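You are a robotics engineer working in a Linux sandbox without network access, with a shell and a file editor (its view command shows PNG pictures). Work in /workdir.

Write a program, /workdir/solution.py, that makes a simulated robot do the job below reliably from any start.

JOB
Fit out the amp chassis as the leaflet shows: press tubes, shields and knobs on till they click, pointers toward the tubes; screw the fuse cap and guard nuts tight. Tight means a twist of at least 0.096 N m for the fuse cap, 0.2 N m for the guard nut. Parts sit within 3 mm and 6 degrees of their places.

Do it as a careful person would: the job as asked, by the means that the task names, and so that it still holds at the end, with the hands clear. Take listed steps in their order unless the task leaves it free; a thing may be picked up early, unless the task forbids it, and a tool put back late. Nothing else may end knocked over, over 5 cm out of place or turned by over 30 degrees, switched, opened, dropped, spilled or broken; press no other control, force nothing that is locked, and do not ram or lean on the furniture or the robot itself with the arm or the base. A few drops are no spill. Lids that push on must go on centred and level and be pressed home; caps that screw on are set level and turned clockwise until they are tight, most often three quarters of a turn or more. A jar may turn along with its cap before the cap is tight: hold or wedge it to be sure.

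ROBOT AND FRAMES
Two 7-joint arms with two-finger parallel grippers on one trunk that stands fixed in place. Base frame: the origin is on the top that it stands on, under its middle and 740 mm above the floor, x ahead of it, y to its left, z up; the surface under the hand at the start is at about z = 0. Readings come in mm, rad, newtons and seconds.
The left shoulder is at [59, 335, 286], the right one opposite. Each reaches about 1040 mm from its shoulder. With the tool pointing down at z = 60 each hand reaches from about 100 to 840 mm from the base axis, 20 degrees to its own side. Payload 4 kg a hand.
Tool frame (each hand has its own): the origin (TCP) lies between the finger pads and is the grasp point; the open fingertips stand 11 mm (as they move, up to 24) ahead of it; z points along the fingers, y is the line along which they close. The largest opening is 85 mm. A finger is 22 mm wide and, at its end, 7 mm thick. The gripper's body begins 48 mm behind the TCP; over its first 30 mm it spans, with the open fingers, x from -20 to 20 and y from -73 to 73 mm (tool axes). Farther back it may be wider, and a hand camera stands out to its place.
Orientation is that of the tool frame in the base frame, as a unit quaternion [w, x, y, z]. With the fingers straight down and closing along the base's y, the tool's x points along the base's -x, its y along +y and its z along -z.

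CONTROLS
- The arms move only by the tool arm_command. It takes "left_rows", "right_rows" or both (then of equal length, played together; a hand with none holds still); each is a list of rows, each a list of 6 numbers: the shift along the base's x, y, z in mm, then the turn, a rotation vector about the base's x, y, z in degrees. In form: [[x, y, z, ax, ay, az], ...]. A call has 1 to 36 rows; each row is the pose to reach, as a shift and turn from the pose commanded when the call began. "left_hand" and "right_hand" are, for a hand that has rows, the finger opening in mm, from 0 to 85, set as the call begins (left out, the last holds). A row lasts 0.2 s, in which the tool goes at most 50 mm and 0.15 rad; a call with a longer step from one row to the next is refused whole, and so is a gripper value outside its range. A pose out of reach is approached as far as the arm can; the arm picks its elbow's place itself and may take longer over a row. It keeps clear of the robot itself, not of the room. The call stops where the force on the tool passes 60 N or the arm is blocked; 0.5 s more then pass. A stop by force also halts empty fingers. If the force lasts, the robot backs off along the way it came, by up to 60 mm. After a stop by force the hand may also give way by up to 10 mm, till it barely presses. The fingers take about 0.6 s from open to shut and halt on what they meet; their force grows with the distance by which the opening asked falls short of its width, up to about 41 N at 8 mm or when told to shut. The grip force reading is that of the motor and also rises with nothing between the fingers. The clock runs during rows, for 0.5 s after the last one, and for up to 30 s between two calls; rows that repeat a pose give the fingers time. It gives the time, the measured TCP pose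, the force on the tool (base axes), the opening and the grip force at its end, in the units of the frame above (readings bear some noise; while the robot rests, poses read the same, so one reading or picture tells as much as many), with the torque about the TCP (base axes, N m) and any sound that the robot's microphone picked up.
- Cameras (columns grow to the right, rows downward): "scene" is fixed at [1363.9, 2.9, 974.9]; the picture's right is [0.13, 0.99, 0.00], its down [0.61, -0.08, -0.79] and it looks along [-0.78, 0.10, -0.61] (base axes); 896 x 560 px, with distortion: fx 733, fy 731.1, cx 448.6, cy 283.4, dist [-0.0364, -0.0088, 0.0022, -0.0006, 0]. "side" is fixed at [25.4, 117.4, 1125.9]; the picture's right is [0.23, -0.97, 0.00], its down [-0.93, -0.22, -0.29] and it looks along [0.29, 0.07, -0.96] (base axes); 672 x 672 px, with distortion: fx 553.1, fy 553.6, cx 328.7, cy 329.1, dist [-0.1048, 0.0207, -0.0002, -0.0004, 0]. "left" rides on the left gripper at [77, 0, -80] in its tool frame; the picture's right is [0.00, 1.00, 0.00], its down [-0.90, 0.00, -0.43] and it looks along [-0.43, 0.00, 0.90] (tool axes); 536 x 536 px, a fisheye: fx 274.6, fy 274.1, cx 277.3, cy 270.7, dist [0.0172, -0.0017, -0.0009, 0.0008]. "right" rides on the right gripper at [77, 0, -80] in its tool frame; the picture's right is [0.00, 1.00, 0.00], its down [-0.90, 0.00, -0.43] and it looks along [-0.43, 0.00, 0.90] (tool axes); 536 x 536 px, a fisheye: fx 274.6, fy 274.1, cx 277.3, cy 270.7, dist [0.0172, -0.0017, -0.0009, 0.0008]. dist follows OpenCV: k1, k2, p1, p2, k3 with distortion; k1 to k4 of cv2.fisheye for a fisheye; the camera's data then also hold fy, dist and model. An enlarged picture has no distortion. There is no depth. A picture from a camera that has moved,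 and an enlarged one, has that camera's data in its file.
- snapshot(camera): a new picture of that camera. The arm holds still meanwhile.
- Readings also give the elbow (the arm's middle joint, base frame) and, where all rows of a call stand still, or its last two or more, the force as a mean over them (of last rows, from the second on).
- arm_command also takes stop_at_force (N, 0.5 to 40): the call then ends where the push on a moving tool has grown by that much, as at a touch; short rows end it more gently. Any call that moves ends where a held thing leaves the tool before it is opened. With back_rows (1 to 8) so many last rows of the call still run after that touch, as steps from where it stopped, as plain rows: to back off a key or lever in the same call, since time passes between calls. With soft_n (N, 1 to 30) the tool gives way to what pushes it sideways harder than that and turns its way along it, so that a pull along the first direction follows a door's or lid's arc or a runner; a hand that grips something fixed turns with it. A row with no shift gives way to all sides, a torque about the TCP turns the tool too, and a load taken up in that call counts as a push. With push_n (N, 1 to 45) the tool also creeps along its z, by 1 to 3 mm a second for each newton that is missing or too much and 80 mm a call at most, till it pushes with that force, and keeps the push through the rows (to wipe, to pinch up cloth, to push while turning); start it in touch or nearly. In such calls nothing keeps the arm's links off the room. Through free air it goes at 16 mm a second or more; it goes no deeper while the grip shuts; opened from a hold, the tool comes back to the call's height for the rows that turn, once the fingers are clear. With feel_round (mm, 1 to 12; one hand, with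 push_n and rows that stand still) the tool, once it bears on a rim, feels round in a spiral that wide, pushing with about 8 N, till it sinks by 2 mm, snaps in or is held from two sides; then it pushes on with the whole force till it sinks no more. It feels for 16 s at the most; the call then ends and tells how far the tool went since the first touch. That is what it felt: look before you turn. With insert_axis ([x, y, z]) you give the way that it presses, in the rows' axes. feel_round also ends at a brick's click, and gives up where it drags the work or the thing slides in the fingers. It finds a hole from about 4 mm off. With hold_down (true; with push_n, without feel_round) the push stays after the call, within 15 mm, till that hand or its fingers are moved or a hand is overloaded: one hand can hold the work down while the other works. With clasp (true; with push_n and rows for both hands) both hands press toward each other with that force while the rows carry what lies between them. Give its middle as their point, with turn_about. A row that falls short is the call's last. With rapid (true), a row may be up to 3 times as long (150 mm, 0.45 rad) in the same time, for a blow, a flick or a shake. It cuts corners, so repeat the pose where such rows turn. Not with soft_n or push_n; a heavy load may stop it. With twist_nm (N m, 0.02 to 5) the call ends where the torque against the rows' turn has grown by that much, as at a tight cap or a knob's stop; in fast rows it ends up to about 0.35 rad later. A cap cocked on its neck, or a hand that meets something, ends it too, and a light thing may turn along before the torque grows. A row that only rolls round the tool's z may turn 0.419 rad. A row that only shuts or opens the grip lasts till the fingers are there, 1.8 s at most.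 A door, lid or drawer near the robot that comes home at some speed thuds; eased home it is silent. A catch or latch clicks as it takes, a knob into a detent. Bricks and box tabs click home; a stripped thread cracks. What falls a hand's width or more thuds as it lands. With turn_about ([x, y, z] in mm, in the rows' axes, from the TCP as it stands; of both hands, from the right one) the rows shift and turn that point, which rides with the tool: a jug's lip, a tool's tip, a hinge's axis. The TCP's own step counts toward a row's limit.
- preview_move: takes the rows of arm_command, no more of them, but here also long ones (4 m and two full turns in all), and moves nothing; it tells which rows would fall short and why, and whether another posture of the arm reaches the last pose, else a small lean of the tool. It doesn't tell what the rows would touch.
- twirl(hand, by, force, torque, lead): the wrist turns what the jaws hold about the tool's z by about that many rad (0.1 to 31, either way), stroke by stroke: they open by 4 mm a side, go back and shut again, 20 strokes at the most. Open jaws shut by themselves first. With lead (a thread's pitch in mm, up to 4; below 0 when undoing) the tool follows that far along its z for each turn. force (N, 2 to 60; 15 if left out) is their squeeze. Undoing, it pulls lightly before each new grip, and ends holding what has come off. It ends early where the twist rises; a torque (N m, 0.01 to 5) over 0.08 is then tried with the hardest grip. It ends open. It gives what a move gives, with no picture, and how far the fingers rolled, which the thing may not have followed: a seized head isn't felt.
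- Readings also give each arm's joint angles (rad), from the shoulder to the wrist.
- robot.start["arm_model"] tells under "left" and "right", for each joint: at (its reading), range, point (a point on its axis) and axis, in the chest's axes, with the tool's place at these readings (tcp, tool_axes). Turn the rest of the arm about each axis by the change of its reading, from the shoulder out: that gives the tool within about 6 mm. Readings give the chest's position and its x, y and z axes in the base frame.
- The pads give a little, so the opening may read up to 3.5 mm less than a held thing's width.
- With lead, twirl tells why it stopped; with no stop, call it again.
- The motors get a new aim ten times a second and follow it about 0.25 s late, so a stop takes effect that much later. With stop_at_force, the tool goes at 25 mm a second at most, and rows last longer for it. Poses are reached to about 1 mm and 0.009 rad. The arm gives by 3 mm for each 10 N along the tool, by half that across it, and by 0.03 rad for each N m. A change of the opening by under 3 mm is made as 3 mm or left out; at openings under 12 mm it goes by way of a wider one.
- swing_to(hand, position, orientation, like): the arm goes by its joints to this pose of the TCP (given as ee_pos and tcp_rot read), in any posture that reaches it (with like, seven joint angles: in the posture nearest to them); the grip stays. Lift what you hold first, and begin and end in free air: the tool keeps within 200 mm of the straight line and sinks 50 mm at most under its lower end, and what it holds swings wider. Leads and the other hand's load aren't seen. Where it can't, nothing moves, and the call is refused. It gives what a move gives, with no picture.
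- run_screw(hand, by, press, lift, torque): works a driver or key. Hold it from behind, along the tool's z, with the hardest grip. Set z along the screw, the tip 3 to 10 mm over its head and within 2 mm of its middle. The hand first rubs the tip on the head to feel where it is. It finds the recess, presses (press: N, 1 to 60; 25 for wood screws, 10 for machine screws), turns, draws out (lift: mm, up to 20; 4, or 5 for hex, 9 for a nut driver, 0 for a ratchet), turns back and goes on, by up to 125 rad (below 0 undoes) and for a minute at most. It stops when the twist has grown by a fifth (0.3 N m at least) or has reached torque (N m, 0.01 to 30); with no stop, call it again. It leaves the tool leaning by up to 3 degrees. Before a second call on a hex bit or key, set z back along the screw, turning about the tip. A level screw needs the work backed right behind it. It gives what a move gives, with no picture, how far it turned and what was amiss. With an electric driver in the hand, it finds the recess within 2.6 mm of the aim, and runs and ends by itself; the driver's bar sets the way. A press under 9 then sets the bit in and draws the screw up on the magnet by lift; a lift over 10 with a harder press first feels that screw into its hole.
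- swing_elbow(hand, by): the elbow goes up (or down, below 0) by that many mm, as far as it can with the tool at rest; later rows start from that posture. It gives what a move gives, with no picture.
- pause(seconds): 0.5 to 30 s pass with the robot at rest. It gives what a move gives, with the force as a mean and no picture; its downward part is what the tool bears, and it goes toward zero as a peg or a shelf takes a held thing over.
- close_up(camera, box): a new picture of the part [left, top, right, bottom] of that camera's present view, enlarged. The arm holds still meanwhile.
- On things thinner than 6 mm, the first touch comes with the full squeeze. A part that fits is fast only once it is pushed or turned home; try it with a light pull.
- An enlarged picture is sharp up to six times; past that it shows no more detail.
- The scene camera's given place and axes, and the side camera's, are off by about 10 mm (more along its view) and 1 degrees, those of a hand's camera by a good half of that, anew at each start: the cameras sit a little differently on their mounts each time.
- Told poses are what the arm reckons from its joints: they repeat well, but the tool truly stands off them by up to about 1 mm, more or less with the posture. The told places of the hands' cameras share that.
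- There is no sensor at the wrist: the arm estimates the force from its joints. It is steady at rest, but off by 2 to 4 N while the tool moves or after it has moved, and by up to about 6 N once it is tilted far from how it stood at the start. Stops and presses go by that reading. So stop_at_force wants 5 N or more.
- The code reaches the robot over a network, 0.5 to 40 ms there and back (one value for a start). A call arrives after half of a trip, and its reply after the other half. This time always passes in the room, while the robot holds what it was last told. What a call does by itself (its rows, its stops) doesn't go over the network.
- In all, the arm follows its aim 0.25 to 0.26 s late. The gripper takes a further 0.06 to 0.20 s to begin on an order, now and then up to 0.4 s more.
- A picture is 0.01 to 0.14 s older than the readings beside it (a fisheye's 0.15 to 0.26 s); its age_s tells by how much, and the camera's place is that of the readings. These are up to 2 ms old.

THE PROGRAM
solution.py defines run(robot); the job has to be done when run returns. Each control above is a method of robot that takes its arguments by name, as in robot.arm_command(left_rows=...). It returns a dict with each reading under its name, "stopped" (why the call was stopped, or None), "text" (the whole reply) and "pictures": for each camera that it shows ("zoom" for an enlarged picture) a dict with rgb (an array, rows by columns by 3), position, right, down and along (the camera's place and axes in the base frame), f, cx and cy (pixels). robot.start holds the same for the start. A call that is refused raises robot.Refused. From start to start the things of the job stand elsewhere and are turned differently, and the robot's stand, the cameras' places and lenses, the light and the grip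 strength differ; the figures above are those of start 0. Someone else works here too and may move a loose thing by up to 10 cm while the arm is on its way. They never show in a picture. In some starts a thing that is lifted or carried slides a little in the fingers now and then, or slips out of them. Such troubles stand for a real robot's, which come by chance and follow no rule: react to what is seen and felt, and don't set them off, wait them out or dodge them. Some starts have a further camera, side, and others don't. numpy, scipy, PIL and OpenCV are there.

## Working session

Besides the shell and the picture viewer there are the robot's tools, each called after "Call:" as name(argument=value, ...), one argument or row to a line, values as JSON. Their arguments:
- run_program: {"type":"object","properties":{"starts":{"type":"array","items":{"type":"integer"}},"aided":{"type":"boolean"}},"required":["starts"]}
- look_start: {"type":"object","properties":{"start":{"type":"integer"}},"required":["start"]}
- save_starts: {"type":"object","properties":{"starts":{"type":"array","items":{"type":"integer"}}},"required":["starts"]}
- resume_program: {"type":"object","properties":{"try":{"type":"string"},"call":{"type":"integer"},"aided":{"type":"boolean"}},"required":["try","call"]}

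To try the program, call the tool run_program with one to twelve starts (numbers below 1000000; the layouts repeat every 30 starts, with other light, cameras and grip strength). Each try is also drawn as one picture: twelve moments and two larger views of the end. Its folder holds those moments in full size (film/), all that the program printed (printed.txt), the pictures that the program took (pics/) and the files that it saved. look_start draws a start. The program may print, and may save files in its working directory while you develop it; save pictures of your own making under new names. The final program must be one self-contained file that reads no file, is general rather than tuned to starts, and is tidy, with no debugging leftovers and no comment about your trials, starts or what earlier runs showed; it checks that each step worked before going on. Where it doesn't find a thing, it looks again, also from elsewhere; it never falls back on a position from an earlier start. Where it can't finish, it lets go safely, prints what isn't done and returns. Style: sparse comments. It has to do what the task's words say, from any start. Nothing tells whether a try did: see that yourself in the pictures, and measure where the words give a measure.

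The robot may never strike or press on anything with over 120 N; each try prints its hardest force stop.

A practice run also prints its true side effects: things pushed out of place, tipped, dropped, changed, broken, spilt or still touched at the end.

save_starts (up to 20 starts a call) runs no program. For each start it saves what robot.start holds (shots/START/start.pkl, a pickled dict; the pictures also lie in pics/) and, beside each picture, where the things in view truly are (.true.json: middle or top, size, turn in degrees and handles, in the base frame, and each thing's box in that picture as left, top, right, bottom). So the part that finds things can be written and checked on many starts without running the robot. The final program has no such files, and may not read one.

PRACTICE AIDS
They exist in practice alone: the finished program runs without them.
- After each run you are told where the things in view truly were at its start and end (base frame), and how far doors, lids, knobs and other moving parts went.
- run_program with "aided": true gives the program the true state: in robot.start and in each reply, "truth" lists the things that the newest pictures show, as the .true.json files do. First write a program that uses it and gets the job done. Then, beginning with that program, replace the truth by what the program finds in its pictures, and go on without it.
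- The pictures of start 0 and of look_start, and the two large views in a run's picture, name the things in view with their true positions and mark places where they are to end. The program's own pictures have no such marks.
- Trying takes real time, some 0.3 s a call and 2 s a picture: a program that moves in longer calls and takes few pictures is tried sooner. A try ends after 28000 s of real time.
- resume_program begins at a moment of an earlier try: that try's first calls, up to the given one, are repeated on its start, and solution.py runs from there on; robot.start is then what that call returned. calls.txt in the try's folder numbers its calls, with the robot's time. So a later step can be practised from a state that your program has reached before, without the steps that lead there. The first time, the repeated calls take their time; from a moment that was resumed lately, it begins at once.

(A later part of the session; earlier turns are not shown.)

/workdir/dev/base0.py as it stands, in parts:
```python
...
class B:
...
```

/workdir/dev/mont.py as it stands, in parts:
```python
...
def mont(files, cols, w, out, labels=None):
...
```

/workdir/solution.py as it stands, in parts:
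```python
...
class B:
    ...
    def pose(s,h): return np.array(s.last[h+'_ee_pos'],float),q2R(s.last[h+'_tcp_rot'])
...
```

Call:
run_program(
  starts=[0,30,60],
)

```text
start 0: the program crashed; ended at 28 s after 30 calls; force stops 0; side effects: none; picture: runs/005_start0/film.png
truly, at the start (base frame, mm): amp chassis middle [325.0, 70.0, 66.0], turned -90.0 degrees; tube guard middle [334.0, -336.0, 66.0], turned 179.0 degrees; fuse middle [395.0, -205.0, 24.0], turned -90.0 degrees; rectifier tube middle [392.0, 415.0, 62.0], turned -90.0 degrees; power tube middle [353.0, 530.0, 16.0], turned 84.0 degrees; power tube middle [561.0, 459.0, 16.0], turned -36.0 degrees; guard nut middle [494.0, -211.0, 15.0], turned 113.0 degrees; guard nut middle [471.0, -281.0, 15.0], turned -170.0 degrees; preamp tube middle [470.0, 346.0, 10.0], turned -24.0 degrees; preamp tube middle [452.0, 450.0, 15.0], turned -72.0 degrees; preamp tube middle [353.0, 291.0, 10.0], turned -88.0 degrees; tube shield middle [110.0, 495.0, 16.0], turned 150.0 degrees; tube shield middle [255.0, 415.0, 39.0], turned -90.0 degrees; tube shield middle [167.0, 367.0, 16.0], turned 79.0 degrees; fuse cap middle [381.0, -233.0, 20.0], turned -90.0 degrees; pointer knob middle [232.0, -202.0, 19.0], turned -73.0 degrees
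truly, at the end (base frame, mm): amp chassis middle [325.0, 70.0, 66.0], turned -90.0 degrees; tube guard middle [334.0, -336.0, 66.0], turned 179.0 degrees; fuse middle [395.0, -205.0, 24.0], turned -90.0 degrees; rectifier tube middle [392.0, 415.0, 62.0], turned -90.0 degrees; power tube middle [353.0, 530.0, 16.0], turned 84.0 degrees; power tube middle [561.0, 459.0, 16.0], turned -36.0 degrees; guard nut middle [494.0, -211.0, 15.0], turned 113.0 degrees; guard nut middle [471.0, -281.0, 15.0], turned -170.0 degrees; preamp tube middle [470.0, 346.0, 10.0], turned -24.0 degrees; preamp tube middle [452.0, 450.0, 15.0], turned -72.0 degrees; preamp tube middle [353.0, 291.0, 10.0], turned -88.0 degrees; tube shield middle [110.0, 495.0, 16.0], turned 150.0 degrees; tube shield middle [255.0, 415.0, 39.0], turned -90.0 degrees; tube shield middle [167.0, 367.0, 16.0], turned 79.0 degrees; fuse cap middle [381.0, -233.0, 20.0], turned -90.0 degrees; pointer knob middle [232.0, -202.0, 19.0], turned -73.0 degrees
 pic 0.7326622009277344
right None [0.4 0.2 0.2] [-0.08  0.08  0.16] [0.546, 0.956, -1.189, 1.271, 0.867, 1.452, 3.061] 2.83 12.2
ch pic 0.9613392353057861
right None [-0.2  0.1 -0.1] [0. 0. 0.] [-0.099, 0.927, -1.625, 1.901, 0.941, 1.415, 2.946] 1.54 13.9
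ch pic 0.7212839126586914
right None [ -0.6 -25.1 -11.7] [3.57 0.11 0.14] [0.656, 1.033, -1.349, 1.016, 0.974, 2.054, 3.065] 1.62 15.5
ch pic 0.7083268165588379
right None [  -5.5 -102.2   63.2] [ -8.43  -8.71 -88.95] [0.648, 1.031, -1.354, 1.033, 0.976, 2.04, 3.065] 0.73 16.3
ch pic 0.6839134693145752
right None [  -6.6 -101.5   63.6] [ -8.3   -8.6  -89.12] [0.005, 0.876, -1.632, 1.735, 0.819, 1.873, 2.976] 1.5 18.0
ch pic 1.0180556774139404
right None [  -6.5 -101.8   63.4] [ 14.83  -8.93 -88.03] [0.464, 0.712, -1.445, 1.468, 0.852, 1.998, 2.836] 1.37 19.5
ch pic 0.7112739086151123
right None [ -37.8 -212.6  124.6] [  16.35  -31.81 -150.56] [0.525, 0.833, -1.52, 1.447, 0.979, 2.049, 3.06] 1.07 20.7
ch pic 0.6666615009307861
right None [ -37.2 -213.1  125. ] [  16.51  -31.52 -150.76] [-0.225, 0.747, -2.037, 1.998, 0.799, 1.974, 3.049] 1.71 22.4
ch pic 0.7856636047363281
right None [ -38.2 -213.    59.5] [  37.68  -21.8  -148.71] [-1.71, 0.888, -2.365, 2.002, 0.962, 1.927, 2.908] 1.52 28.2
Traceback (most recent call last):
  File "solution.py", line 71, in run
    p,R=campose(P,d,yaw,tilt); q=b.cmd['right'][0].copy(); q[2]=max(q[2],280); b.go('right',q); q=p.copy(); q[2]=max(q[2],280); b.go('right',q,R); mv('right',p,R); shot('right',P,half,'g')
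                                                                                                                                                                    ~~~~^^^^^^^^^^^^^^^^^^^^
  File "solution.py", line 63, in shot
    z=b.zoom(h,P,half); log.append(dict(tag=tag,h=h,pose=b.pose(h),pic=z,q=b.last[h+'_joint angles'],last={k:v for k,v in b.last.items() if k not in('pictures','text')}))
  File "solution.py", line 40, in zoom
    r=s.r.close_up(camera=cam,box=[int(u-half),int(v-half),int(u+half),int(v+half)])
Refused: 603 is not a number from 0 to 536

start 30: the program crashed; ended at 28 s after 30 calls; force stops 0; side effects: none; picture: runs/005_start30/film.png
truly, at the start (base frame, mm): amp chassis middle [325.0, 70.0, 66.0], turned -90.0 degrees; tube guard middle [334.0, -336.0, 66.0], turned 179.0 degrees; fuse middle [395.0, -205.0, 24.0], turned -90.0 degrees; rectifier tube middle [392.0, 415.0, 62.0], turned -90.0 degrees; power tube middle [353.0, 530.0, 16.0], turned 84.0 degrees; power tube middle [561.0, 459.0, 16.0], turned -36.0 degrees; guard nut middle [494.0, -211.0, 15.0], turned 113.0 degrees; guard nut middle [471.0, -281.0, 15.0], turned -170.0 degrees; preamp tube middle [470.0, 346.0, 10.0], turned -24.0 degrees; preamp tube middle [452.0, 450.0, 15.0], turned -72.0 degrees; preamp tube middle [353.0, 291.0, 10.0], turned -88.0 degrees; tube shield middle [110.0, 495.0, 16.0], turned 150.0 degrees; tube shield middle [255.0, 415.0, 39.0], turned -90.0 degrees; tube shield middle [167.0, 367.0, 16.0], turned 79.0 degrees; fuse cap middle [381.0, -233.0, 20.0], turned -90.0 degrees; pointer knob middle [232.0, -202.0, 19.0], turned -73.0 degrees
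truly, at the end (base frame, mm): amp chassis middle [325.0, 70.0, 66.0], turned -90.0 degrees; tube guard middle [334.0, -336.0, 66.0], turned 179.0 degrees; fuse middle [395.0, -205.0, 24.0], turned -90.0 degrees; rectifier tube middle [392.0, 415.0, 62.0], turned -90.0 degrees; power tube middle [353.0, 530.0, 16.0], turned 84.0 degrees; power tube middle [561.0, 459.0, 16.0], turned -36.0 degrees; guard nut middle [494.0, -211.0, 15.0], turned 113.0 degrees; guard nut middle [471.0, -281.0, 15.0], turned -170.0 degrees; preamp tube middle [470.0, 346.0, 10.0], turned -24.0 degrees; preamp tube middle [452.0, 450.0, 15.0], turned -72.0 degrees; preamp tube middle [353.0, 291.0, 10.0], turned -88.0 degrees; tube shield middle [110.0, 495.0, 16.0], turned 150.0 degrees; tube shield middle [255.0, 415.0, 39.0], turned -90.0 degrees; tube shield middle [167.0, 367.0, 16.0], turned 79.0 degrees; fuse cap middle [381.0, -233.0, 20.0], turned -90.0 degrees; pointer knob middle [232.0, -202.0, 19.0], turned -73.0 degrees
0.6118454933166504
right None [0.2 0.5 0.2] [-0.   -0.16  0.08] [0.548, 0.953, -1.187, 1.274, 0.867, 1.447, 3.063] 2.91 12.1
ch pic 0.9983713626861572
right None [0.3 0.2 0.5] [-0.   -0.16  0.08] [-0.099, 0.923, -1.621, 1.901, 0.941, 1.414, 2.948] 1.67 13.8
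ch pic 0.6741697788238525
right None [ -1.4 -24.4 -11.7] [ 3.65 -0.04 -0.16] [0.658, 1.033, -1.347, 1.014, 0.97, 2.053, 3.06] 1.68 15.5
ch pic 0.6763820648193359
right None [  -6.3 -100.6   63.1] [ -8.44  -8.86 -89.02] [0.654, 1.031, -1.349, 1.026, 0.976, 2.042, 3.065] 0.72 16.3
ch pic 0.6954512596130371
right None [  -6.8 -100.6   62.8] [ -8.3   -8.73 -89.11] [0.01, 0.876, -1.628, 1.735, 0.82, 1.871, 2.972] 1.59 18.1
ch pic 1.0316317081451416
right None [  -6.9 -100.8   63.9] [ 14.81  -8.93 -87.95] [0.469, 0.712, -1.442, 1.464, 0.85, 2.0, 2.838] 1.37 19.6
ch pic 0.6925787925720215
right None [ -37.  -211.5  124.9] [  16.02  -32.2  -151.01] [0.531, 0.833, -1.511, 1.435, 0.977, 2.054, 3.061] 1.11 20.8
ch pic 0.7515451908111572
right None [ -37.5 -212.1  125. ] [  16.5   -31.77 -150.88] [-0.223, 0.742, -2.028, 1.997, 0.798, 1.97, 3.051] 1.53 22.5
ch pic 0.6698760986328125
right None [ -38.2 -211.5   60.8] [  37.9   -21.73 -148.94] [-1.71, 0.885, -2.367, 1.998, 0.956, 1.927, 2.902] 1.53 28.5
Traceback (most recent call last):
  File "solution.py", line 71, in run
    p,R=campose(P,d,yaw,tilt); q=b.cmd['right'][0].copy(); q[2]=max(q[2],280); b.go('right',q); q=p.copy(); q[2]=max(q[2],280); b.go('right',q,R); mv('right',p,R); shot('right',P,half,'g')
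                                                                                                                                                                    ~~~~^^^^^^^^^^^^^^^^^^^^
  File "solution.py", line 63, in shot
    z=b.zoom(h,P,half); log.append(dict(tag=tag,h=h,pose=b.pose(h),pic=z,q=b.last[h+'_joint angles'],last={k:v for k,v in b.last.items() if k not in('pictures','text')}))
  File "solution.py", line 40, in zoom
    r=s.r.close_up(camera=cam,box=[int(u-half),int(v-half),int(u+half),int(v+half)])
Refused: 602 is not a number from 0 to 536

start 60: the program crashed; ended at 27 s after 30 calls; force stops 0; side effects: none; picture: runs/005_start60/film.png
truly, at the start (base frame, mm): amp chassis middle [325.0, 70.0, 66.0], turned -90.0 degrees; tube guard middle [334.0, -336.0, 66.0], turned 179.0 degrees; rectifier tube middle [392.0, 415.0, 62.0], turned -90.0 degrees; power tube middle [353.0, 530.0, 16.0], turned 84.0 degrees; power tube middle [561.0, 459.0, 16.0], turned -36.0 degrees; guard nut middle [494.0, -211.0, 15.0], turned 113.0 degrees; guard nut middle [471.0, -281.0, 15.0], turned -170.0 degrees; preamp tube middle [470.0, 346.0, 10.0], turned -24.0 degrees; preamp tube middle [452.0, 450.0, 15.0], turned -72.0 degrees; preamp tube middle [353.0, 291.0, 10.0], turned -88.0 degrees; tube shield middle [110.0, 495.0, 16.0], turned 150.0 degrees; tube shield middle [255.0, 415.0, 39.0], turned -90.0 degrees; tube shield middle [167.0, 367.0, 16.0], turned 79.0 degrees; fuse cap middle [381.0, -233.0, 20.0], turned -90.0 degrees; pointer knob middle [232.0, -202.0, 19.0], turned -73.0 degrees; pointer knob middle [299.0, -241.0, 19.0], turned -60.0 degrees
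truly, at the end (base frame, mm): amp chassis middle [325.0, 70.0, 66.0], turned -90.0 degrees; tube guard middle [334.0, -336.0, 66.0], turned 179.0 degrees; fuse middle [395.0, -205.0, 24.0], turned -90.0 degrees; rectifier tube middle [392.0, 415.0, 62.0], turned -90.0 degrees; power tube middle [353.0, 530.0, 16.0], turned 84.0 degrees; power tube middle [561.0, 459.0, 16.0], turned -36.0 degrees; guard nut middle [494.0, -211.0, 15.0], turned 113.0 degrees; guard nut middle [471.0, -281.0, 15.0], turned -170.0 degrees; preamp tube middle [470.0, 346.0, 10.0], turned -24.0 degrees; preamp tube middle [452.0, 450.0, 15.0], turned -72.0 degrees; preamp tube middle [353.0, 291.0, 10.0], turned -88.0 degrees; tube shield middle [110.0, 495.0, 16.0], turned 150.0 degrees; tube shield middle [255.0, 415.0, 39.0], turned -90.0 degrees; tube shield middle [167.0, 367.0, 16.0], turned 79.0 degrees; fuse cap middle [381.0, -233.0, 20.0], turned -90.0 degrees; pointer knob middle [232.0, -202.0, 19.0], turned -73.0 degrees
.6950809955596924
right None [-0.1  0.4 -0.5] [0.   0.16 0.08] [0.546, 0.953, -1.183, 1.276, 0.864, 1.443, 3.063] 2.87 12.0
ch pic 0.908970832824707
right None [ 0.1 -0.2  0.1] [0.08 0.08 0.  ] [-0.103, 0.923, -1.621, 1.902, 0.939, 1.408, 2.95] 1.58 13.7
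ch pic 0.6595995426177979
right None [ -1.7 -24.4 -11.6] [ 3.48 -0.21 -0.2 ] [0.66, 1.031, -1.342, 1.014, 0.97, 2.051, 3.056] 1.64 15.4
ch pic 0.7191274166107178
right None [  -6.6 -101.4   63.5] [ -8.3   -8.84 -88.94] [0.651, 1.028, -1.349, 1.033, 0.974, 2.039, 3.065] 0.77 16.1
ch pic 0.6957013607025146
right None [  -6.3 -101.4   63. ] [ -8.31  -8.86 -89.02] [0.007, 0.869, -1.623, 1.737, 0.819, 1.864, 2.981] 1.59 17.9
ch pic 0.9409334659576416
right None [  -6.9 -101.    63.9] [ 14.55  -8.78 -87.94] [0.466, 0.712, -1.443, 1.464, 0.848, 1.998, 2.841] 1.5 19.4
ch pic 0.7384603023529053
right None [ -37.9 -212.1  125. ] [  16.25  -31.97 -150.87] [0.529, 0.829, -1.511, 1.438, 0.976, 2.049, 3.06] 1.11 20.6
ch pic 0.7312023639678955
right None [ -37.6 -212.2  124.7] [  16.15  -31.85 -150.9 ] [-0.225, 0.742, -2.028, 1.995, 0.796, 1.97, 3.053] 1.68 22.3
ch pic 0.6546413898468018
right None [ -39.1 -211.9   61.5] [  37.93  -21.78 -149.04] [-1.714, 0.885, -2.37, 1.998, 0.956, 1.929, 2.902] 0.86 26.9
Traceback (most recent call last):
  File "solution.py", line 71, in run
    p,R=campose(P,d,yaw,tilt); q=b.cmd['right'][0].copy(); q[2]=max(q[2],280); b.go('right',q); q=p.copy(); q[2]=max(q[2],280); b.go('right',q,R); mv('right',p,R); shot('right',P,half,'g')
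                                                                                                                                                                    ~~~~^^^^^^^^^^^^^^^^^^^^
  File "solution.py", line 63, in shot
    z=b.zoom(h,P,half); log.append(dict(tag=tag,h=h,pose=b.pose(h),pic=z,q=b.last[h+'_joint angles'],last={k:v for k,v in b.last.items() if k not in('pictures','text')}))
  File "solution.py", line 40, in zoom
    r=s.r.close_up(camera=cam,box=[int(u-half),int(v-half),int(u+half),int(v+half)])
Refused: 602 is not a number from 0 to 536
```

```bash
cd /workdir; ls runs; for d in $(ls -d runs/* | tail -3); do ls $d; head -1 $d/printed.txt; tail -1 $d/printed.txt; done; cat $(ls -d runs/* | tail -3 | head -1)/printed.txt
```

```text
003_start0
004_start0
005_start0
005_start30
005_start60
calls.txt
film
film.png
pics
printed.txt
solution.py
/workdir/runs/005_start0 2 1798502317.28893
Refused: 603 is not a number from 0 to 536
calls.txt
film
film.png
pics
printed.txt
solution.py
/workdir/runs/005_start30 2 1798502319.6114833
Refused: 602 is not a number from 0 to 536
calls.txt
film
film.png
pics
printed.txt
solution.py
/workdir/runs/005_start60 2 1798502315.9867709
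Refused: 602 is not a number from 0 to 536
/workdir/runs/005_start0 2 1798502317.28893
right None [-0.4  0.  -0.2] [-0.11 -0.04  0.02] [0.686, 0.723, -0.14, 1.019, -0.218, 1.709, 2.339] 1.59 1.6
ch pic 0.6838400363922119
right None [-0.5  0.1  0.6] [ 0.   -0.18  0.  ] [0.834, 1.019, -0.113, 0.737, -0.241, 1.66, 2.246] 1.54 3.2
ch pic 0.6256821155548096
right None [-0.6  0.2  0.1] [ 0.   -0.18  0.  ] [0.529, 0.651, -0.106, 1.496, -0.188, 1.358, 2.59] 1.95 5.2
ch pic 0.9119603633880615
right None [-0.7  0.8 -0.1] [ 0.   -0.23  0.  ] [1.119, 0.689, -0.042, 1.243, 0.031, 1.21, 1.979] 1.98 7.2
ch pic 0.639268159866333
right None [ 0.  -0.1 -0. ] [ 0.23 -0.23 -0.11] [0.88, 0.29, -0.01, 1.925, 0.003, 0.923, 2.248] 1.62 8.9
ch pic 0.7326622009277344
right None [0.4 0.2 0.2] [-0.08  0.08  0.16] [0.546, 0.956, -1.189, 1.271, 0.867, 1.452, 3.061] 2.83 12.2
ch pic 0.9613392353057861
right None [-0.2  0.1 -0.1] [0. 0. 0.] [-0.099, 0.927, -1.625, 1.901, 0.941, 1.415, 2.946] 1.54 13.9
ch pic 0.7212839126586914
right None [ -0.6 -25.1 -11.7] [3.57 0.11 0.14] [0.656, 1.033, -1.349, 1.016, 0.974, 2.054, 3.065] 1.62 15.5
ch pic 0.7083268165588379
right None [  -5.5 -102.2   63.2] [ -8.43  -8.71 -88.95] [0.648, 1.031, -1.354, 1.033, 0.976, 2.04, 3.065] 0.73 16.3
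ch pic 0.6839134693145752
right None [  -6.6 -101.5   63.6] [ -8.3   -8.6  -89.12] [0.005, 0.876, -1.632, 1.735, 0.819, 1.873, 2.976] 1.5 18.0
ch pic 1.0180556774139404
right None [  -6.5 -101.8   63.4] [ 14.83  -8.93 -88.03] [0.464, 0.712, -1.445, 1.468, 0.852, 1.998, 2.836] 1.37 19.5
ch pic 0.7112739086151123
right None [ -37.8 -212.6  124.6] [  16.35  -31.81 -150.56] [0.525, 0.833, -1.52, 1.447, 0.979, 2.049, 3.06] 1.07 20.7
ch pic 0.6666615009307861
right None [ -37.2 -213.1  125. ] [  16.51  -31.52 -150.76] [-0.225, 0.747, -2.037, 1.998, 0.799, 1.974, 3.049] 1.71 22.4
ch pic 0.7856636047363281
right None [ -38.2 -213.    59.5] [  37.68  -21.8  -148.71] [-1.71, 0.888, -2.365, 2.002, 0.962, 1.927, 2.908] 1.52 28.2
Traceback (most recent call last):
  File "solution.py", line 71, in run
    p,R=campose(P,d,yaw,tilt); q=b.cmd['right'][0].copy(); q[2]=max(q[2],280); b.go('right',q); q=p.copy(); q[2]=max(q[2],280); b.go('right',q,R); mv('right',p,R); shot('right',P,half,'g')
                                                                                                                                                                    ~~~~^^^^^^^^^^^^^^^^^^^^
  File "solution.py", line 63, in shot
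    z=b.zoom(h,P,half); log.append(dict(tag=tag,h=h,pose=b.pose(h),pic=z,q=b.last[h+'_joint angles'],last={k:v for k,v in b.last.items() if k not in('pictures','text')}))
  File "solution.py", line 40, in zoom
    r=s.r.close_up(camera=cam,box=[int(u-half),int(v-half),int(u+half),int(v+half)])
Refused: 603 is not a number from 0 to 536
```

```bash
cd /workdir; cat > dev/p1_core.py <<'E'
import itertools
import cv2
import numpy as np
from scipy.optimize import least_squares
from scipy.spatial.transform import Rotation

cv2.setNumThreads(1)
UP = np.array([0.0, 0.0, 1.0])
DOWN = np.diag([-1.0, 1.0, -1.0])
HANDS = ("left", "right")


class Trouble(Exception):
    """A step did not work."""


# ---------------------------------------------------------------- frames

def vec(*a):
    return np.array(a, float)


def unit(v):
    return v / (np.linalg.norm(v, axis=-1, keepdims=True) + 1e-12)


def norm(v):
    return np.linalg.norm(v, axis=-1)


def turn(axis, degrees=None):
    v = np.asarray(axis, float) if degrees is None else unit(np.asarray(axis, float)) * np.radians(degrees)
    return Rotation.from_rotvec(v).as_matrix()


def rotvec(R):
    return Rotation.from_matrix(R).as_rotvec()


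def frame(p=(0, 0, 0), R=None):
    T = np.eye(4)
    T[:3, 3] = p
    if R is not None:
        T[:3, :3] = R
    return T


def flat_frame(x, y, yaw, z=0.0):
    return frame((x, y, z), turn(UP, yaw))


def inv(T):
    return frame(-T[:3, :3].T @ T[:3, 3], T[:3, :3].T)


def apply(T, P):
    return np.asarray(P, float) @ T[:3, :3].T + T[:3, 3]


def shifted(T, d):
    return frame(T[:3, 3] + d, T[:3, :3])


def tool_frame(p, z, y):
    z = unit(z)
    y = unit(y - z * (y @ z))
    return frame(p, np.column_stack([np.cross(y, z), y, z]))


def axis_frame(p, z):
    return tool_frame(p, z, np.cross(z, UP) if abs(z[2]) < 0.95 * norm(z) else vec(0, 1, 0))


def angle(a, b):
    return np.degrees(np.arccos(np.clip(np.sum(unit(a) * unit(b), -1), -1, 1)))


def yaw_of(T):
    return np.degrees(np.arctan2(T[1, 0], T[0, 0]))


def wrap(degrees):
    return (degrees + 180.0) % 360.0 - 180.0


def blend(A, B, s):
    return frame(A[:3, 3] + s * (B[:3, 3] - A[:3, 3]), turn(s * rotvec(B[:3, :3] @ A[:3, :3].T)) @ A[:3, :3])


def spin(axis, a):
    """Rotation matrices about the y (1) or z (2) axis for an array of angles."""
    R = np.zeros(np.shape(a) + (3, 3))
    i, j = (0, 1) if axis == 2 else (2, 0)
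    R[..., axis, axis] = 1
    R[..., i, i] = R[..., j, j] = np.cos(a)
    R[..., j, i] = np.sin(a)
    R[..., i, j] = -np.sin(a)
    return R


# ---------------------------------------------------------------- kinematics

class Kinematics:
    """A shoulder-elbow-wrist arm, from the model that the robot tells."""

    def __init__(self, model, chest):
        P = np.array(model["point"] + [model["tcp"]], float) + chest
        A = unit(np.array(model["axis"], float))
        tool = np.array(model["tool_axes"], float).T
        for i in range(7):
            R = turn(-A[i] * model["at"][i])
            P[i + 1:] = (P[i + 1:] - P[i]) @ R.T + P[i]
            A[i + 1:] = A[i + 1:] @ R.T
            tool = R @ tool
        self.kind = np.abs(A).argmax(1)
        self.sign = np.sign(A[np.arange(7), self.kind])
        self.base, self.links, self.tool = P[0], np.diff(P, axis=0), np.round(tool)
        self.shoulder = vec(P[0, 0], P[0, 1], P[1, 2])
        self.upper, self.fore, self.hand = P[3, 2] - P[1, 2], P[5, 2] - P[3, 2], P[7, 2] - P[5, 2]
        self.low, self.high = np.array(model["range"]).T

    def forward(self, q):
        """Points on the joints and the TCP, joint axes and the tool's axes; q may be a batch."""
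        q = np.asarray(q, float)
        R = np.broadcast_to(np.eye(3), q.shape[:-1] + (3, 3))
        P, A = [np.broadcast_to(self.base, q.shape[:-1] + (3,))], []
        for i in range(7):
            A.append(R[..., self.kind[i]] * self.sign[i])
            R = R @ spin(self.kind[i], self.sign[i] * q[..., i])
            P.append(P[-1] + R @ self.links[i])
        return np.stack(P, -2), np.stack(A, -2), R @ self.tool

    def slack(self, q):
        return np.minimum(q - self.low, self.high - q).min(-1)

    def track(self, q, T, rounds=4):
        """The postures nearest to q that put the tool at T."""
        q = np.array(q, float)
        for _ in range(rounds):
            P, A, R = self.forward(q)
            J = np.concatenate([np.cross(A, P[..., 7:, :] - P[..., :7, :]) / 300, A], -1)
            e = np.concatenate([(T[:3, 3] - P[..., 7, :]) / 300,
                                np.cross(R.swapaxes(-1, -2), T[:3, :3].T).sum(-2) / 2], -1)
            q += (J @ np.linalg.solve(J.swapaxes(-1, -2) @ J + 1e-4 * np.eye(6), e[..., None]))[..., 0]
        return q, norm(e) < 0.01

    def postures(self, T, swivels=(0, -20, 20, -40, 40, -60, 60, -80, 80)):
        """Postures within the joint limits for a tool pose, and how far their elbows swing out."""
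        reach = T[:3, 3] - self.hand * T[:3, 2] - self.shoulder
        d = norm(reach)
        along = (self.upper ** 2 - self.fore ** 2 + d * d) / (2 * d)
        if d > self.upper + self.fore - 12 or abs(along) >= self.upper:
            return np.zeros((0, 7)), np.zeros(0)
        n = reach / d
        a = unit(UP - n * n[2])
        s = np.radians(np.array(swivels, float))[:, None]
        elbow = along * n + np.sqrt(self.upper ** 2 - along ** 2) * (a * np.cos(s) + np.cross(n, a) * np.sin(s))
        u, f = unit(elbow), unit(reach - elbow)
        out = []
        for b1, b2 in itertools.product((1, -1), (1, -1)):
            q1, q2 = np.arctan2(b1 * u[:, 1], b1 * u[:, 0]), b1 * np.arccos(u[:, 2])
            R = spin(2, q1) @ spin(1, q2)
            g = np.einsum("nji,nj->ni", R, f)
            q3, q4 = np.arctan2(g[:, 1], g[:, 0]), np.arccos(np.clip(g[:, 2], -1, 1))
            M = (R @ spin(2, q3) @ spin(1, q4)).swapaxes(1, 2) @ T[:3, :3] @ self.tool.T
            q5, q6 = np.arctan2(b2 * M[:, 1, 2], b2 * M[:, 0, 2]), b2 * np.arccos(np.clip(M[:, 2, 2], -1, 1))
            q7 = np.arctan2(b2 * M[:, 2, 1], -b2 * M[:, 2, 0])
            out.append(np.column_stack([q1, q2, q3, q4, q5, q6, q7]) * self.sign)
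        q, swing = np.concatenate(out), np.tile(np.abs(s[:, 0]), 4)
        ok = self.slack(q) > 0.04
        return q[ok], swing[ok]
E
cat > /tmp/t.py <<'E'
exec(open('/workdir/dev/p1_core.py').read())
import pickle,time
np.set_printoptions(precision=3,suppress=True,linewidth=150)
d=pickle.load(open('/workdir/shots/0/start.pkl','rb'))
for h in HANDS:
    k=Kinematics(d['arm_model'][h],np.array(d['chest position']))
    q=np.array(d[h+'_joint angles']);P,A,R=k.forward(q);print(P[7],d[h+'_ee_pos'],P[3],d[h+'_elbow'])
    t=time.time();Q,s=k.postures(frame(d[h+'_ee_pos'],DOWN));print(time.time()-t);print(np.c_[Q,s,k.forward(Q)[0][:,7]][:12])
    t=time.time();Q2,ok=k.track(Q,frame(d[h+'_ee_pos'],DOWN));print(time.time()-t,ok,np.abs(Q2-Q).max(1))
E
python3 /tmp/t.py
```

```text
[447.23  561.355 339.075] [447.6, 560.7, 338.9] [211.906 354.416 677.49 ] [212.0, 354.0, 678.0]
0.0005974769592285156
[[ -0.537   0.336   0.      1.346  -0.      1.46   -2.605   0.    448.178 559.466 338.912]
 [ -1.015   0.405  -0.744   1.346   0.271   1.494  -2.85    0.349 441.373 554.809 342.32 ]
 [ -0.059   0.405   0.744   1.346  -0.271   1.494  -2.359   0.349 455.552 563.208 335.509]
 [  0.159   0.559   1.235   1.346  -0.525   1.59   -2.132   0.698 459.129 566.27  332.518]
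 [ -1.284   0.741  -1.572   1.346   0.754   1.737   3.007   1.047 433.472 554.664 347.544]
 [  0.21    0.741   1.572   1.346  -0.754   1.737  -1.933   1.047 459.575 570.054 330.299]
 [ -1.25    0.923  -1.846   1.346   0.958   1.924   2.84    1.396 430.601 558.185 348.729]
 [  0.175   0.923   1.846   1.346  -0.958   1.924  -1.766   1.396 457.909 574.259 329.118]
 [ -1.015   0.405  -0.744   1.346  -2.871  -1.494   0.292   0.349 441.363 555.556 342.41 ]
 [ -0.059   0.405   0.744   1.346   2.871  -1.494   0.783   0.349 455.192 563.862 335.599]
 [ -1.233   0.559  -1.235   1.346  -2.617  -1.59    0.064   0.698 437.139 553.919 345.409]
 [  0.159   0.559   1.235   1.346   2.617  -1.59    1.01    0.698 458.626 566.819 332.609]]
0.0011837482452392578 [ True  True  True  True  True  True  True  True  True  True  True  True  True  True  True  True  True  True  True  True  True  True  True  True
  True  True  True  True  True] [0.003 0.022 0.022 0.033 0.04  0.043 0.041 0.043 0.021 0.022 0.032 0.034 0.04  0.043 0.041 0.043 0.054 0.053 0.041 0.041 0.028 0.029 0.054 0.055
 0.051 0.042 0.041 0.029 0.029]
[451.758  82.926 272.675] [452.4, 82.5, 272.3] [ 242.573 -148.801  618.78 ] [243.2, -148.9, 618.9]
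0.0003762245178222656
[[  0.81    0.658   0.      1.031  -0.      1.453   2.331   0.    451.412  83.446 272.415]
 [  1.037   0.694   0.495   1.031  -0.31    1.483   2.525   0.349 454.996  86.563 268.549]
 [  0.584   0.694  -0.495   1.031   0.31    1.483   2.137   0.349 448.517  79.677 276.281]
 [  1.201   0.79    0.933   1.031  -0.607   1.57    2.701   0.698 458.697  88.099 265.147]
 [  0.42    0.79   -0.933   1.031   0.607   1.57    1.961   0.698 447.205  75.873 279.677]
 [  1.285   0.921   1.306   1.031  -0.887   1.703   2.845   1.047 462.414  87.69  262.618]
 [  0.336   0.921  -1.306   1.031   0.887   1.703   1.817   1.047 447.834  72.157 282.195]
 [  1.303   1.066   1.633   1.031  -1.154   1.87    2.949   1.396 465.994  85.555 261.266]
 [  0.318   1.066  -1.633   1.031   1.154   1.87    1.713   1.396 450.176  68.673 283.528]
 [  1.037   0.694   0.495   1.031   2.832  -1.483  -0.616   0.349 455.494  85.992 268.442]
 [  0.584   0.694  -0.495   1.031  -2.832  -1.483  -1.005   0.349 449.193  79.337 276.173]
 [  1.201   0.79    0.933   1.031   2.535  -1.57   -0.441   0.698 459.096  87.454 265.039]]
0.0009834766387939453 [ True  True  True  True  True  True  True  True  True  True  True  True  True  True  True  True  True  True  True  True  True  True  True  True
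  True  True  True  True  True  True  True  True  True] [0.002 0.014 0.014 0.024 0.022 0.03  0.026 0.034 0.032 0.014 0.013 0.023 0.021 0.028 0.026 0.035 0.032 0.043 0.044 0.042 0.044 0.038 0.039 0.031
 0.031 0.042 0.043 0.041 0.043 0.037 0.039 0.03  0.031]
```

```bash
cd /workdir; cat > dev/p2_cam.py <<'E'


# ---------------------------------------------------------------- cameras

class View:
    """A picture with its lens and the camera's pose (x right, y down, z ahead)."""

    def __init__(self, picture, tool=None, mount=None):
        self.rgb, self.tool = picture.get("rgb"), tool
        self.model, self.dist = picture.get("model"), picture.get("dist")
        self.f = vec(picture["f"], picture.get("fy", picture["f"]))
        self.c = vec(picture["cx"], picture["cy"])
        if mount is None:
            axes = np.column_stack([picture["right"], picture["down"], picture["along"]])
            self.pose = frame(picture["position"], Rotation.from_matrix(axes).as_matrix())
        else:
            self.pose = tool @ mount

    @property
    def eye(self):
        return self.pose[:3, 3]

    def project(self, P):
        X = (P - self.pose[:3, 3]) @ self.pose[:3, :3]
        if self.model == "fisheye":
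            r = norm(X[..., :2])[..., None] + 1e-9
            t = np.arctan2(r, X[..., 2:])
            x = X[..., :2] / r * t * np.polyval([*self.dist[::-1], 1], t * t)
        else:
            x = X[..., :2] / np.maximum(X[..., 2:], 1.0)
        return x * self.f + self.c

    def ray(self, uv):
        x = (np.asarray(uv, float) - self.c) / self.f
        return unit(np.concatenate([x, np.ones(x.shape[:-1] + (1,))], -1)) @ self.pose[:3, :3].T

    def at_height(self, uv, z):
        d = self.ray(uv)
        return self.eye + d * ((z - self.eye[2]) / d[..., 2])[..., None]

    def inside(self, uv, border=2):
        h, w = self.rgb.shape[:2]
        return (uv[..., 0] > border) & (uv[..., 0] < w - 1 - border) & (uv[..., 1] > border) & (uv[..., 1] < h - 1 - border)

    def sample(self, P, image=None):
        return pixels(self.rgb if image is None else image, self.project(P))


def pixels(image, uv):
    """Bilinear samples of an image at any array of points."""
    flat = np.ascontiguousarray(uv, np.float32).reshape(-1, 2)
    n = len(flat)
    flat = np.concatenate([flat, np.zeros((-n % 1024 or 1024, 2), np.float32)]).reshape(-1, 1024, 2)
    out = cv2.remap(image, flat, None, cv2.INTER_LINEAR, borderMode=cv2.BORDER_REPLICATE)
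    return out.reshape((-1,) + image.shape[2:])[:n].reshape(uv.shape[:-1] + image.shape[2:])
E
cat > dev/rig0.py <<'E'
import pickle,time
class Rig:
    def __init__(s,robot):
        s.r=robot; s.now=dict(robot.start); st=robot.start
        import pickle
        base=st if 'arm_model' in st and 'left' in st.get('pictures',{}) else pickle.load(open('/workdir/shots/0/start.pkl','rb'))
        s.kin={h:Kinematics(base['arm_model'][h],np.array(base['chest position'])) for h in HANDS}
        s.lens={h:{k:v for k,v in base['pictures'][h].items() if k!='rgb'} for h in HANDS}
        s.mount={h:frame((77,0,-80),np.column_stack([[0,1,0],unit(vec(-.9026,0,-.4305)),unit(vec(-.4305,0,.9026))])) for h in HANDS}
        s.f=open('log.txt','w')
    def log(s,*a): print(*a,file=s.f,flush=True)
    def call(s,name,**kw):
        r=getattr(s.r,name)(**kw); s.now.update({k:v for k,v in r.items() if k!='pictures'}); return r
    def tool(s,h):
        q=s.now[h+'_tcp_rot']; return frame(s.now[h+'_ee_pos'],Rotation.from_quat([*q[1:],q[0]]).as_matrix())
    def q(s,h): return np.array(s.now[h+'_joint angles'])
    def swing(s,h,T):
        k=s.kin[h]; Q,sw=k.postures(T)
        c=sw*1.0+0.3*np.abs(Q-s.q(h)).sum(1)+3*np.maximum(0,0.3-k.slack(Q))+5*(Q[:,1]<-0.5)
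        q,ok=k.track(Q[c.argmin()],T); x=Rotation.from_matrix(T[:3,:3]).as_quat(); t=time.time(); q0=s.q(h); t0=s.now['t']
        r=s.call('swing_to',hand=h,position=T[:3,3].tolist(),orientation=[x[3],*x[:3]],like=q.tolist())
        s.log('swing',r['stopped'],np.round(s.tool(h)[:3,3]-T[:3,3],1),np.round(s.q(h)-q,2),'dq',np.abs(q-q0).max().round(2),'dt',round(r['t']-t0,1),'real',round(time.time()-t,1))
        return r
    def go(s,h,T=None,w=None,step=45,astep=0.14,hold=0,**kw):
        A=s.tool(h) if T is not None else np.eye(4); T=A if T is None else T
        d=T[:3,3]-A[:3,3]; rv=rotvec(T[:3,:3]@A[:3,:3].T)
        n=max(1,int(np.ceil(max(norm(d)/step,norm(rv)/astep))))
        rows=[(np.r_[d,np.degrees(rv)]*i/n).tolist() for i in range(1,n+1)]; rows+=[rows[-1]]*hold
        a={h+'_rows':rows}
        if w is not None: a[h+'_hand']=w
        return s.call('arm_command',**a,**kw)
    def rel(s,h,d,**kw):
        return s.go(h,shifted(s.tool(h),vec(*d)),**kw)
    def zoom(s,h,P,half):
        u,v=View(s.lens[h],s.tool(h),s.mount[h]).project(np.array(P,float))
        u=np.clip(u,half,536-half); v=np.clip(v,half,536-half)
        z=s.call('close_up',camera=h,box=[int(u-half),int(v-half),int(u+half),int(v+half)])['pictures']['zoom']
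        return dict(z,tool=s.tool(h),hand=h,q=s.q(h),w=s.now[h+'_width'])
    def look_pose(s,h,P,d,yaw=0,tilt=0):
        R=turn(UP,yaw)@turn((0,1,0),tilt)@DOWN; M=s.mount[h]
        return frame(np.array(P,float)-R@M[:3,2]*d-R@M[:3,3],R)
E
cat dev/p1_core.py dev/p2_cam.py dev/rig0.py > solution.py; cat >> solution.py <<'E'
def run(robot):
    b=Rig(robot); log=[]
    def shot(h,P,half,tag): log.append(dict(b.zoom(h,P,half),tag=tag))
    def view(h,P,d,yaw,tilt,half,tag):
        try:
            b.swing(h,b.look_pose(h,P,d,yaw,tilt)); shot(h,P,half,tag)
        except Exception as e: b.log('fail',P,yaw,e)
    c=vec(325,70,45.)
    for yaw,tilt,d,off,half in [(0,25,350,(0,0,0),170),(0,25,280,(0,110,0),110),(0,25,280,(0,-110,0),110),(0,0,300,(0,110,0),110),(0,0,300,(0,-110,0),110),(-90,0,300,(0,110,0),110),(-90,0,300,(0,-110,0),110),(-90,25,350,(0,0,0),170),(180,0,300,(0,110,0),110),(180,0,300,(0,-110,0),110),(180,25,350,(0,0,0),170),(110,0,300,(0,110,0),110),(110,0,300,(0,-110,0),110)]:
        view('right',c+off,d,yaw,tilt,half,'ch')
    for yaw,tilt,d,P,half in [(180,25,350,(334,-336,60),130),(-90,-10,350,(334,-336,60),130),(90,-20,380,(334,-336,60),130),(-90,25,450,(400,-400,60),190),(0,-20,400,(560,70,100),190),(-70,-20,450,(560,70,100),190)]:
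        view('right',P,d,yaw,tilt,half,'g')
    for yaw,tilt,d,P,half in [(0,25,350,(330,430,20),130),(90,0,350,(330,430,20),130),(180,0,350,(330,430,20),130),(-90,0,350,(330,430,20),130),(-90,25,450,(330,430,20),190),(-150,-20,350,(60,330,60),150),(-120,-20,450,(60,0,160),190)]:
        view('left',P,d,yaw,tilt,half,'t')
    b.swing('right',frame([380,-50,300],turn(UP,-90)@DOWN))
    b.swing('left',b.look_pose('left',[380,-50,400],330,-90,-64.5))
    for yaw,w in [(-90,85),(-90,33),(-90,0),(-135,33),(-180,33),(-270,33)]:
        b.go('right',frame([380,-50,300],turn(UP,yaw)@DOWN),w=w,hold=5); shot('left',[380,-50,390],115,'grip'); log[-1]['other']=b.tool('right'); log[-1]['ow']=b.now['right_width']
    for w in (85,50,33,20,0):
        b.go('right',w=w,hold=5); z=robot.snapshot(camera='right')['pictures']['right']; log.append(dict(z,tag='own',tool=b.tool('right'),hand='right',w=b.now['right_width']))
    pickle.dump(log,open('log.pkl','wb'))
E
```

```text
(no output)
```

Call:
run_program(
  starts=[0],
)

```text
start 0: the program ran to its end; ended at 137 s after 74 calls; force stops 0; side effects: none; picture: runs/006_start0/film.png
truly, at the start (base frame, mm): amp chassis middle [325.0, 70.0, 66.0], turned -90.0 degrees; tube guard middle [334.0, -336.0, 66.0], turned 179.0 degrees; fuse middle [395.0, -205.0, 24.0], turned -90.0 degrees; rectifier tube middle [392.0, 415.0, 62.0], turned -90.0 degrees; power tube middle [353.0, 530.0, 16.0], turned 84.0 degrees; power tube middle [561.0, 459.0, 16.0], turned -36.0 degrees; guard nut middle [494.0, -211.0, 15.0], turned 113.0 degrees; guard nut middle [471.0, -281.0, 15.0], turned -170.0 degrees; preamp tube middle [470.0, 346.0, 10.0], turned -24.0 degrees; preamp tube middle [452.0, 450.0,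 15.0], turned -72.0 degrees; preamp tube middle [353.0, 291.0, 10.0], turned -88.0 degrees; tube shield middle [110.0, 495.0, 16.0], turned 150.0 degrees; tube shield middle [255.0, 415.0, 39.0], turned -90.0 degrees; tube shield middle [167.0, 367.0, 16.0], turned 79.0 degrees; fuse cap middle [381.0, -233.0, 20.0], turned -90.0 degrees; pointer knob middle [232.0, -202.0, 19.0], turned -73.0 degrees
truly, at the end (base frame, mm): amp chassis middle [325.0, 70.0, 66.0], turned -90.0 degrees; tube guard middle [334.0, -336.0, 66.0], turned 179.0 degrees; fuse middle [395.0, -205.0, 24.0], turned -90.0 degrees; rectifier tube middle [392.0, 415.0, 62.0], turned -90.0 degrees; power tube middle [353.0, 530.0, 16.0], turned 84.0 degrees; power tube middle [561.0, 459.0, 16.0], turned -36.0 degrees; guard nut middle [494.0, -211.0, 15.0], turned 113.0 degrees; guard nut middle [471.0, -281.0, 15.0], turned -170.0 degrees; preamp tube middle [470.0, 346.0, 10.0], turned -24.0 degrees; preamp tube middle [452.0, 450.0, 15.0], turned -72.0 degrees; preamp tube middle [353.0, 291.0, 10.0], turned -88.0 degrees; tube shield middle [110.0, 495.0, 16.0], turned 150.0 degrees; tube shield middle [255.0, 415.0, 39.0], turned -90.0 degrees; tube shield middle [167.0, 367.0, 16.0], turned 79.0 degrees; fuse cap middle [381.0, -233.0, 20.0], turned -90.0 degrees; pointer knob middle [232.0, -202.0, 19.0], turned -73.0 degrees
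```

```bash
cd /workdir; d=$(ls -d runs/* | tail -1); cat $d/log.txt; python3 - <<E
import sys; sys.path.insert(0,'dev')
import pickle; from mont import mont
L=pickle.load(open('$d/log.pkl','rb'))
mont([l['rgb'][...,::-1].copy() for l in L[:26]],6,330,'view/m1.png',list(range(26)))
mont([l['rgb'][...,::-1].copy() for l in L[26:]],4,480,'view/m2.png',list(range(26,50)))
E
```

```text
swing None [-0.2 -0.6 -0.2] [-0.03 -0.   -0.07  0.01  0.04 -0.01 -0.03] dq 0.33 dt 1.7 real 1.6
swing None [-0.2  0.4  0.5] [-0.02  0.   -0.06  0.    0.05 -0.01 -0.02] dq 0.35 dt 1.7 real 1.6
swing None [0.4 0.2 0.5] [-0.04  0.   -0.07 -0.    0.03 -0.01 -0.03] dq 0.8 dt 2.8 real 2.4
swing None [0.2 0.3 0.1] [-0.03  0.   -0.06 -0.    0.04  0.   -0.03] dq 0.62 dt 2.5 real 2.1
swing None [-0.4 -0.4 -0.1] [-0.06 -0.   -0.07  0.    0.01 -0.   -0.01] dq 0.68 dt 2.5 real 2.1
swing None [0.5 0.6 0.1] [-0.    0.01 -0.01 -0.01  0.01  0.01 -0.  ] dq 1.75 dt 5.7 real 5.2
swing None [ 0.  -0.1  0.3] [-0.03  0.   -0.04 -0.    0.01  0.   -0.01] dq 0.83 dt 2.8 real 2.4
swing None [-0.  -0.4 -0.3] [-0.04  0.   -0.04 -0.    0.01  0.   -0.01] dq 0.43 dt 1.9 real 1.7
swing None [-0.1 -0.5 -0.7] [-0.   -0.   -0.    0.01  0.   -0.01 -0.  ] dq 2.08 dt 6.7 real 5.9
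swing None [ 0.3 -0.6 -0.3] [-0.01 -0.   -0.    0.   -0.   -0.    0.  ] dq 0.7 dt 2.5 real 2.3
swing None [0.1 0.4 0.2] [-0.01  0.   -0.01 -0.    0.    0.    0.  ] dq 0.78 dt 3.0 real 2.6
swing None [-0.   0.   0.2] [ 0.01  0.    0.02 -0.01 -0.01  0.01  0.  ] dq 0.73 dt 2.8 real 2.5
swing None [-0.1 -0.8 -0.6] [-0.   -0.    0.01  0.   -0.01 -0.    0.01] dq 0.6 dt 2.2 real 2.1
swing None [ 0.4  0.3 -0.3] [ 0.01 -0.   -0.    0.    0.01 -0.   -0.02] dq 1.99 dt 6.4 real 6.1
swing None [-0.3  0.4  0.4] [-0.14  0.   -0.15 -0.    0.01  0.   -0.02] dq 0.93 dt 3.4 real 3.0
swing None [-0.1 -0.2 -0.6] [ 0.01 -0.    0.01  0.   -0.   -0.   -0.  ] dq 1.67 dt 5.5 real 5.0
swing None [ 0.3  0.3 -0.3] [-0.02  0.   -0.03 -0.    0.01 -0.   -0.01] dq 2.84 dt 8.9 real 7.4
swing None [-0.1  0.3  0.8] [-0.05  0.   -0.08 -0.    0.03  0.01 -0.03] dq 1.71 dt 4.9 real 4.6
fail (560, 70, 100) -70 attempt to get argmin of an empty sequence
swing None [-0.2 -0.2 -0.1] [ 0.    0.    0.01 -0.   -0.    0.    0.  ] dq 0.38 dt 1.7 real 1.4
swing None [ 0.1 -0.3  0.1] [ 0.1 -0.   0.1  0.  -0.   0.   0. ] dq 4.33 dt 13.2 real 10.8
swing None [-0.4  0.  -0.2] [ 0.03  0.    0.03 -0.   -0.01  0.    0.01] dq 1.39 dt 4.7 real 3.9
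swing None [-0.6  0.4 -0.1] [ 0.01  0.    0.02  0.   -0.01  0.    0.01] dq 1.29 dt 4.4 real 3.8
swing None [-0.6  0.3 -0.1] [-0.08 -0.   -0.07  0.   -0.   -0.01  0.01] dq 0.87 dt 3.2 real 2.8
swing None [0.2 0.6 0.1] [ 0.2  -0.01  0.19  0.01  0.01 -0.   -0.01] dq 1.85 dt 6.0 real 5.4
swing None [-0.   0.2 -0.1] [-0.03 -0.   -0.02  0.   -0.    0.    0.01] dq 1.36 dt 4.6 real 4.0
swing None [-0.4 -0.5  0.1] [ 0.01 -0.    0.02 -0.   -0.    0.    0.  ] dq 1.08 dt 3.9 real 3.5
swing None [ 0.8  0.7 -0.3] [ 0.03  0.    0.03 -0.    0.    0.    0.  ] dq 0.66 dt 2.6 real 3.1
```

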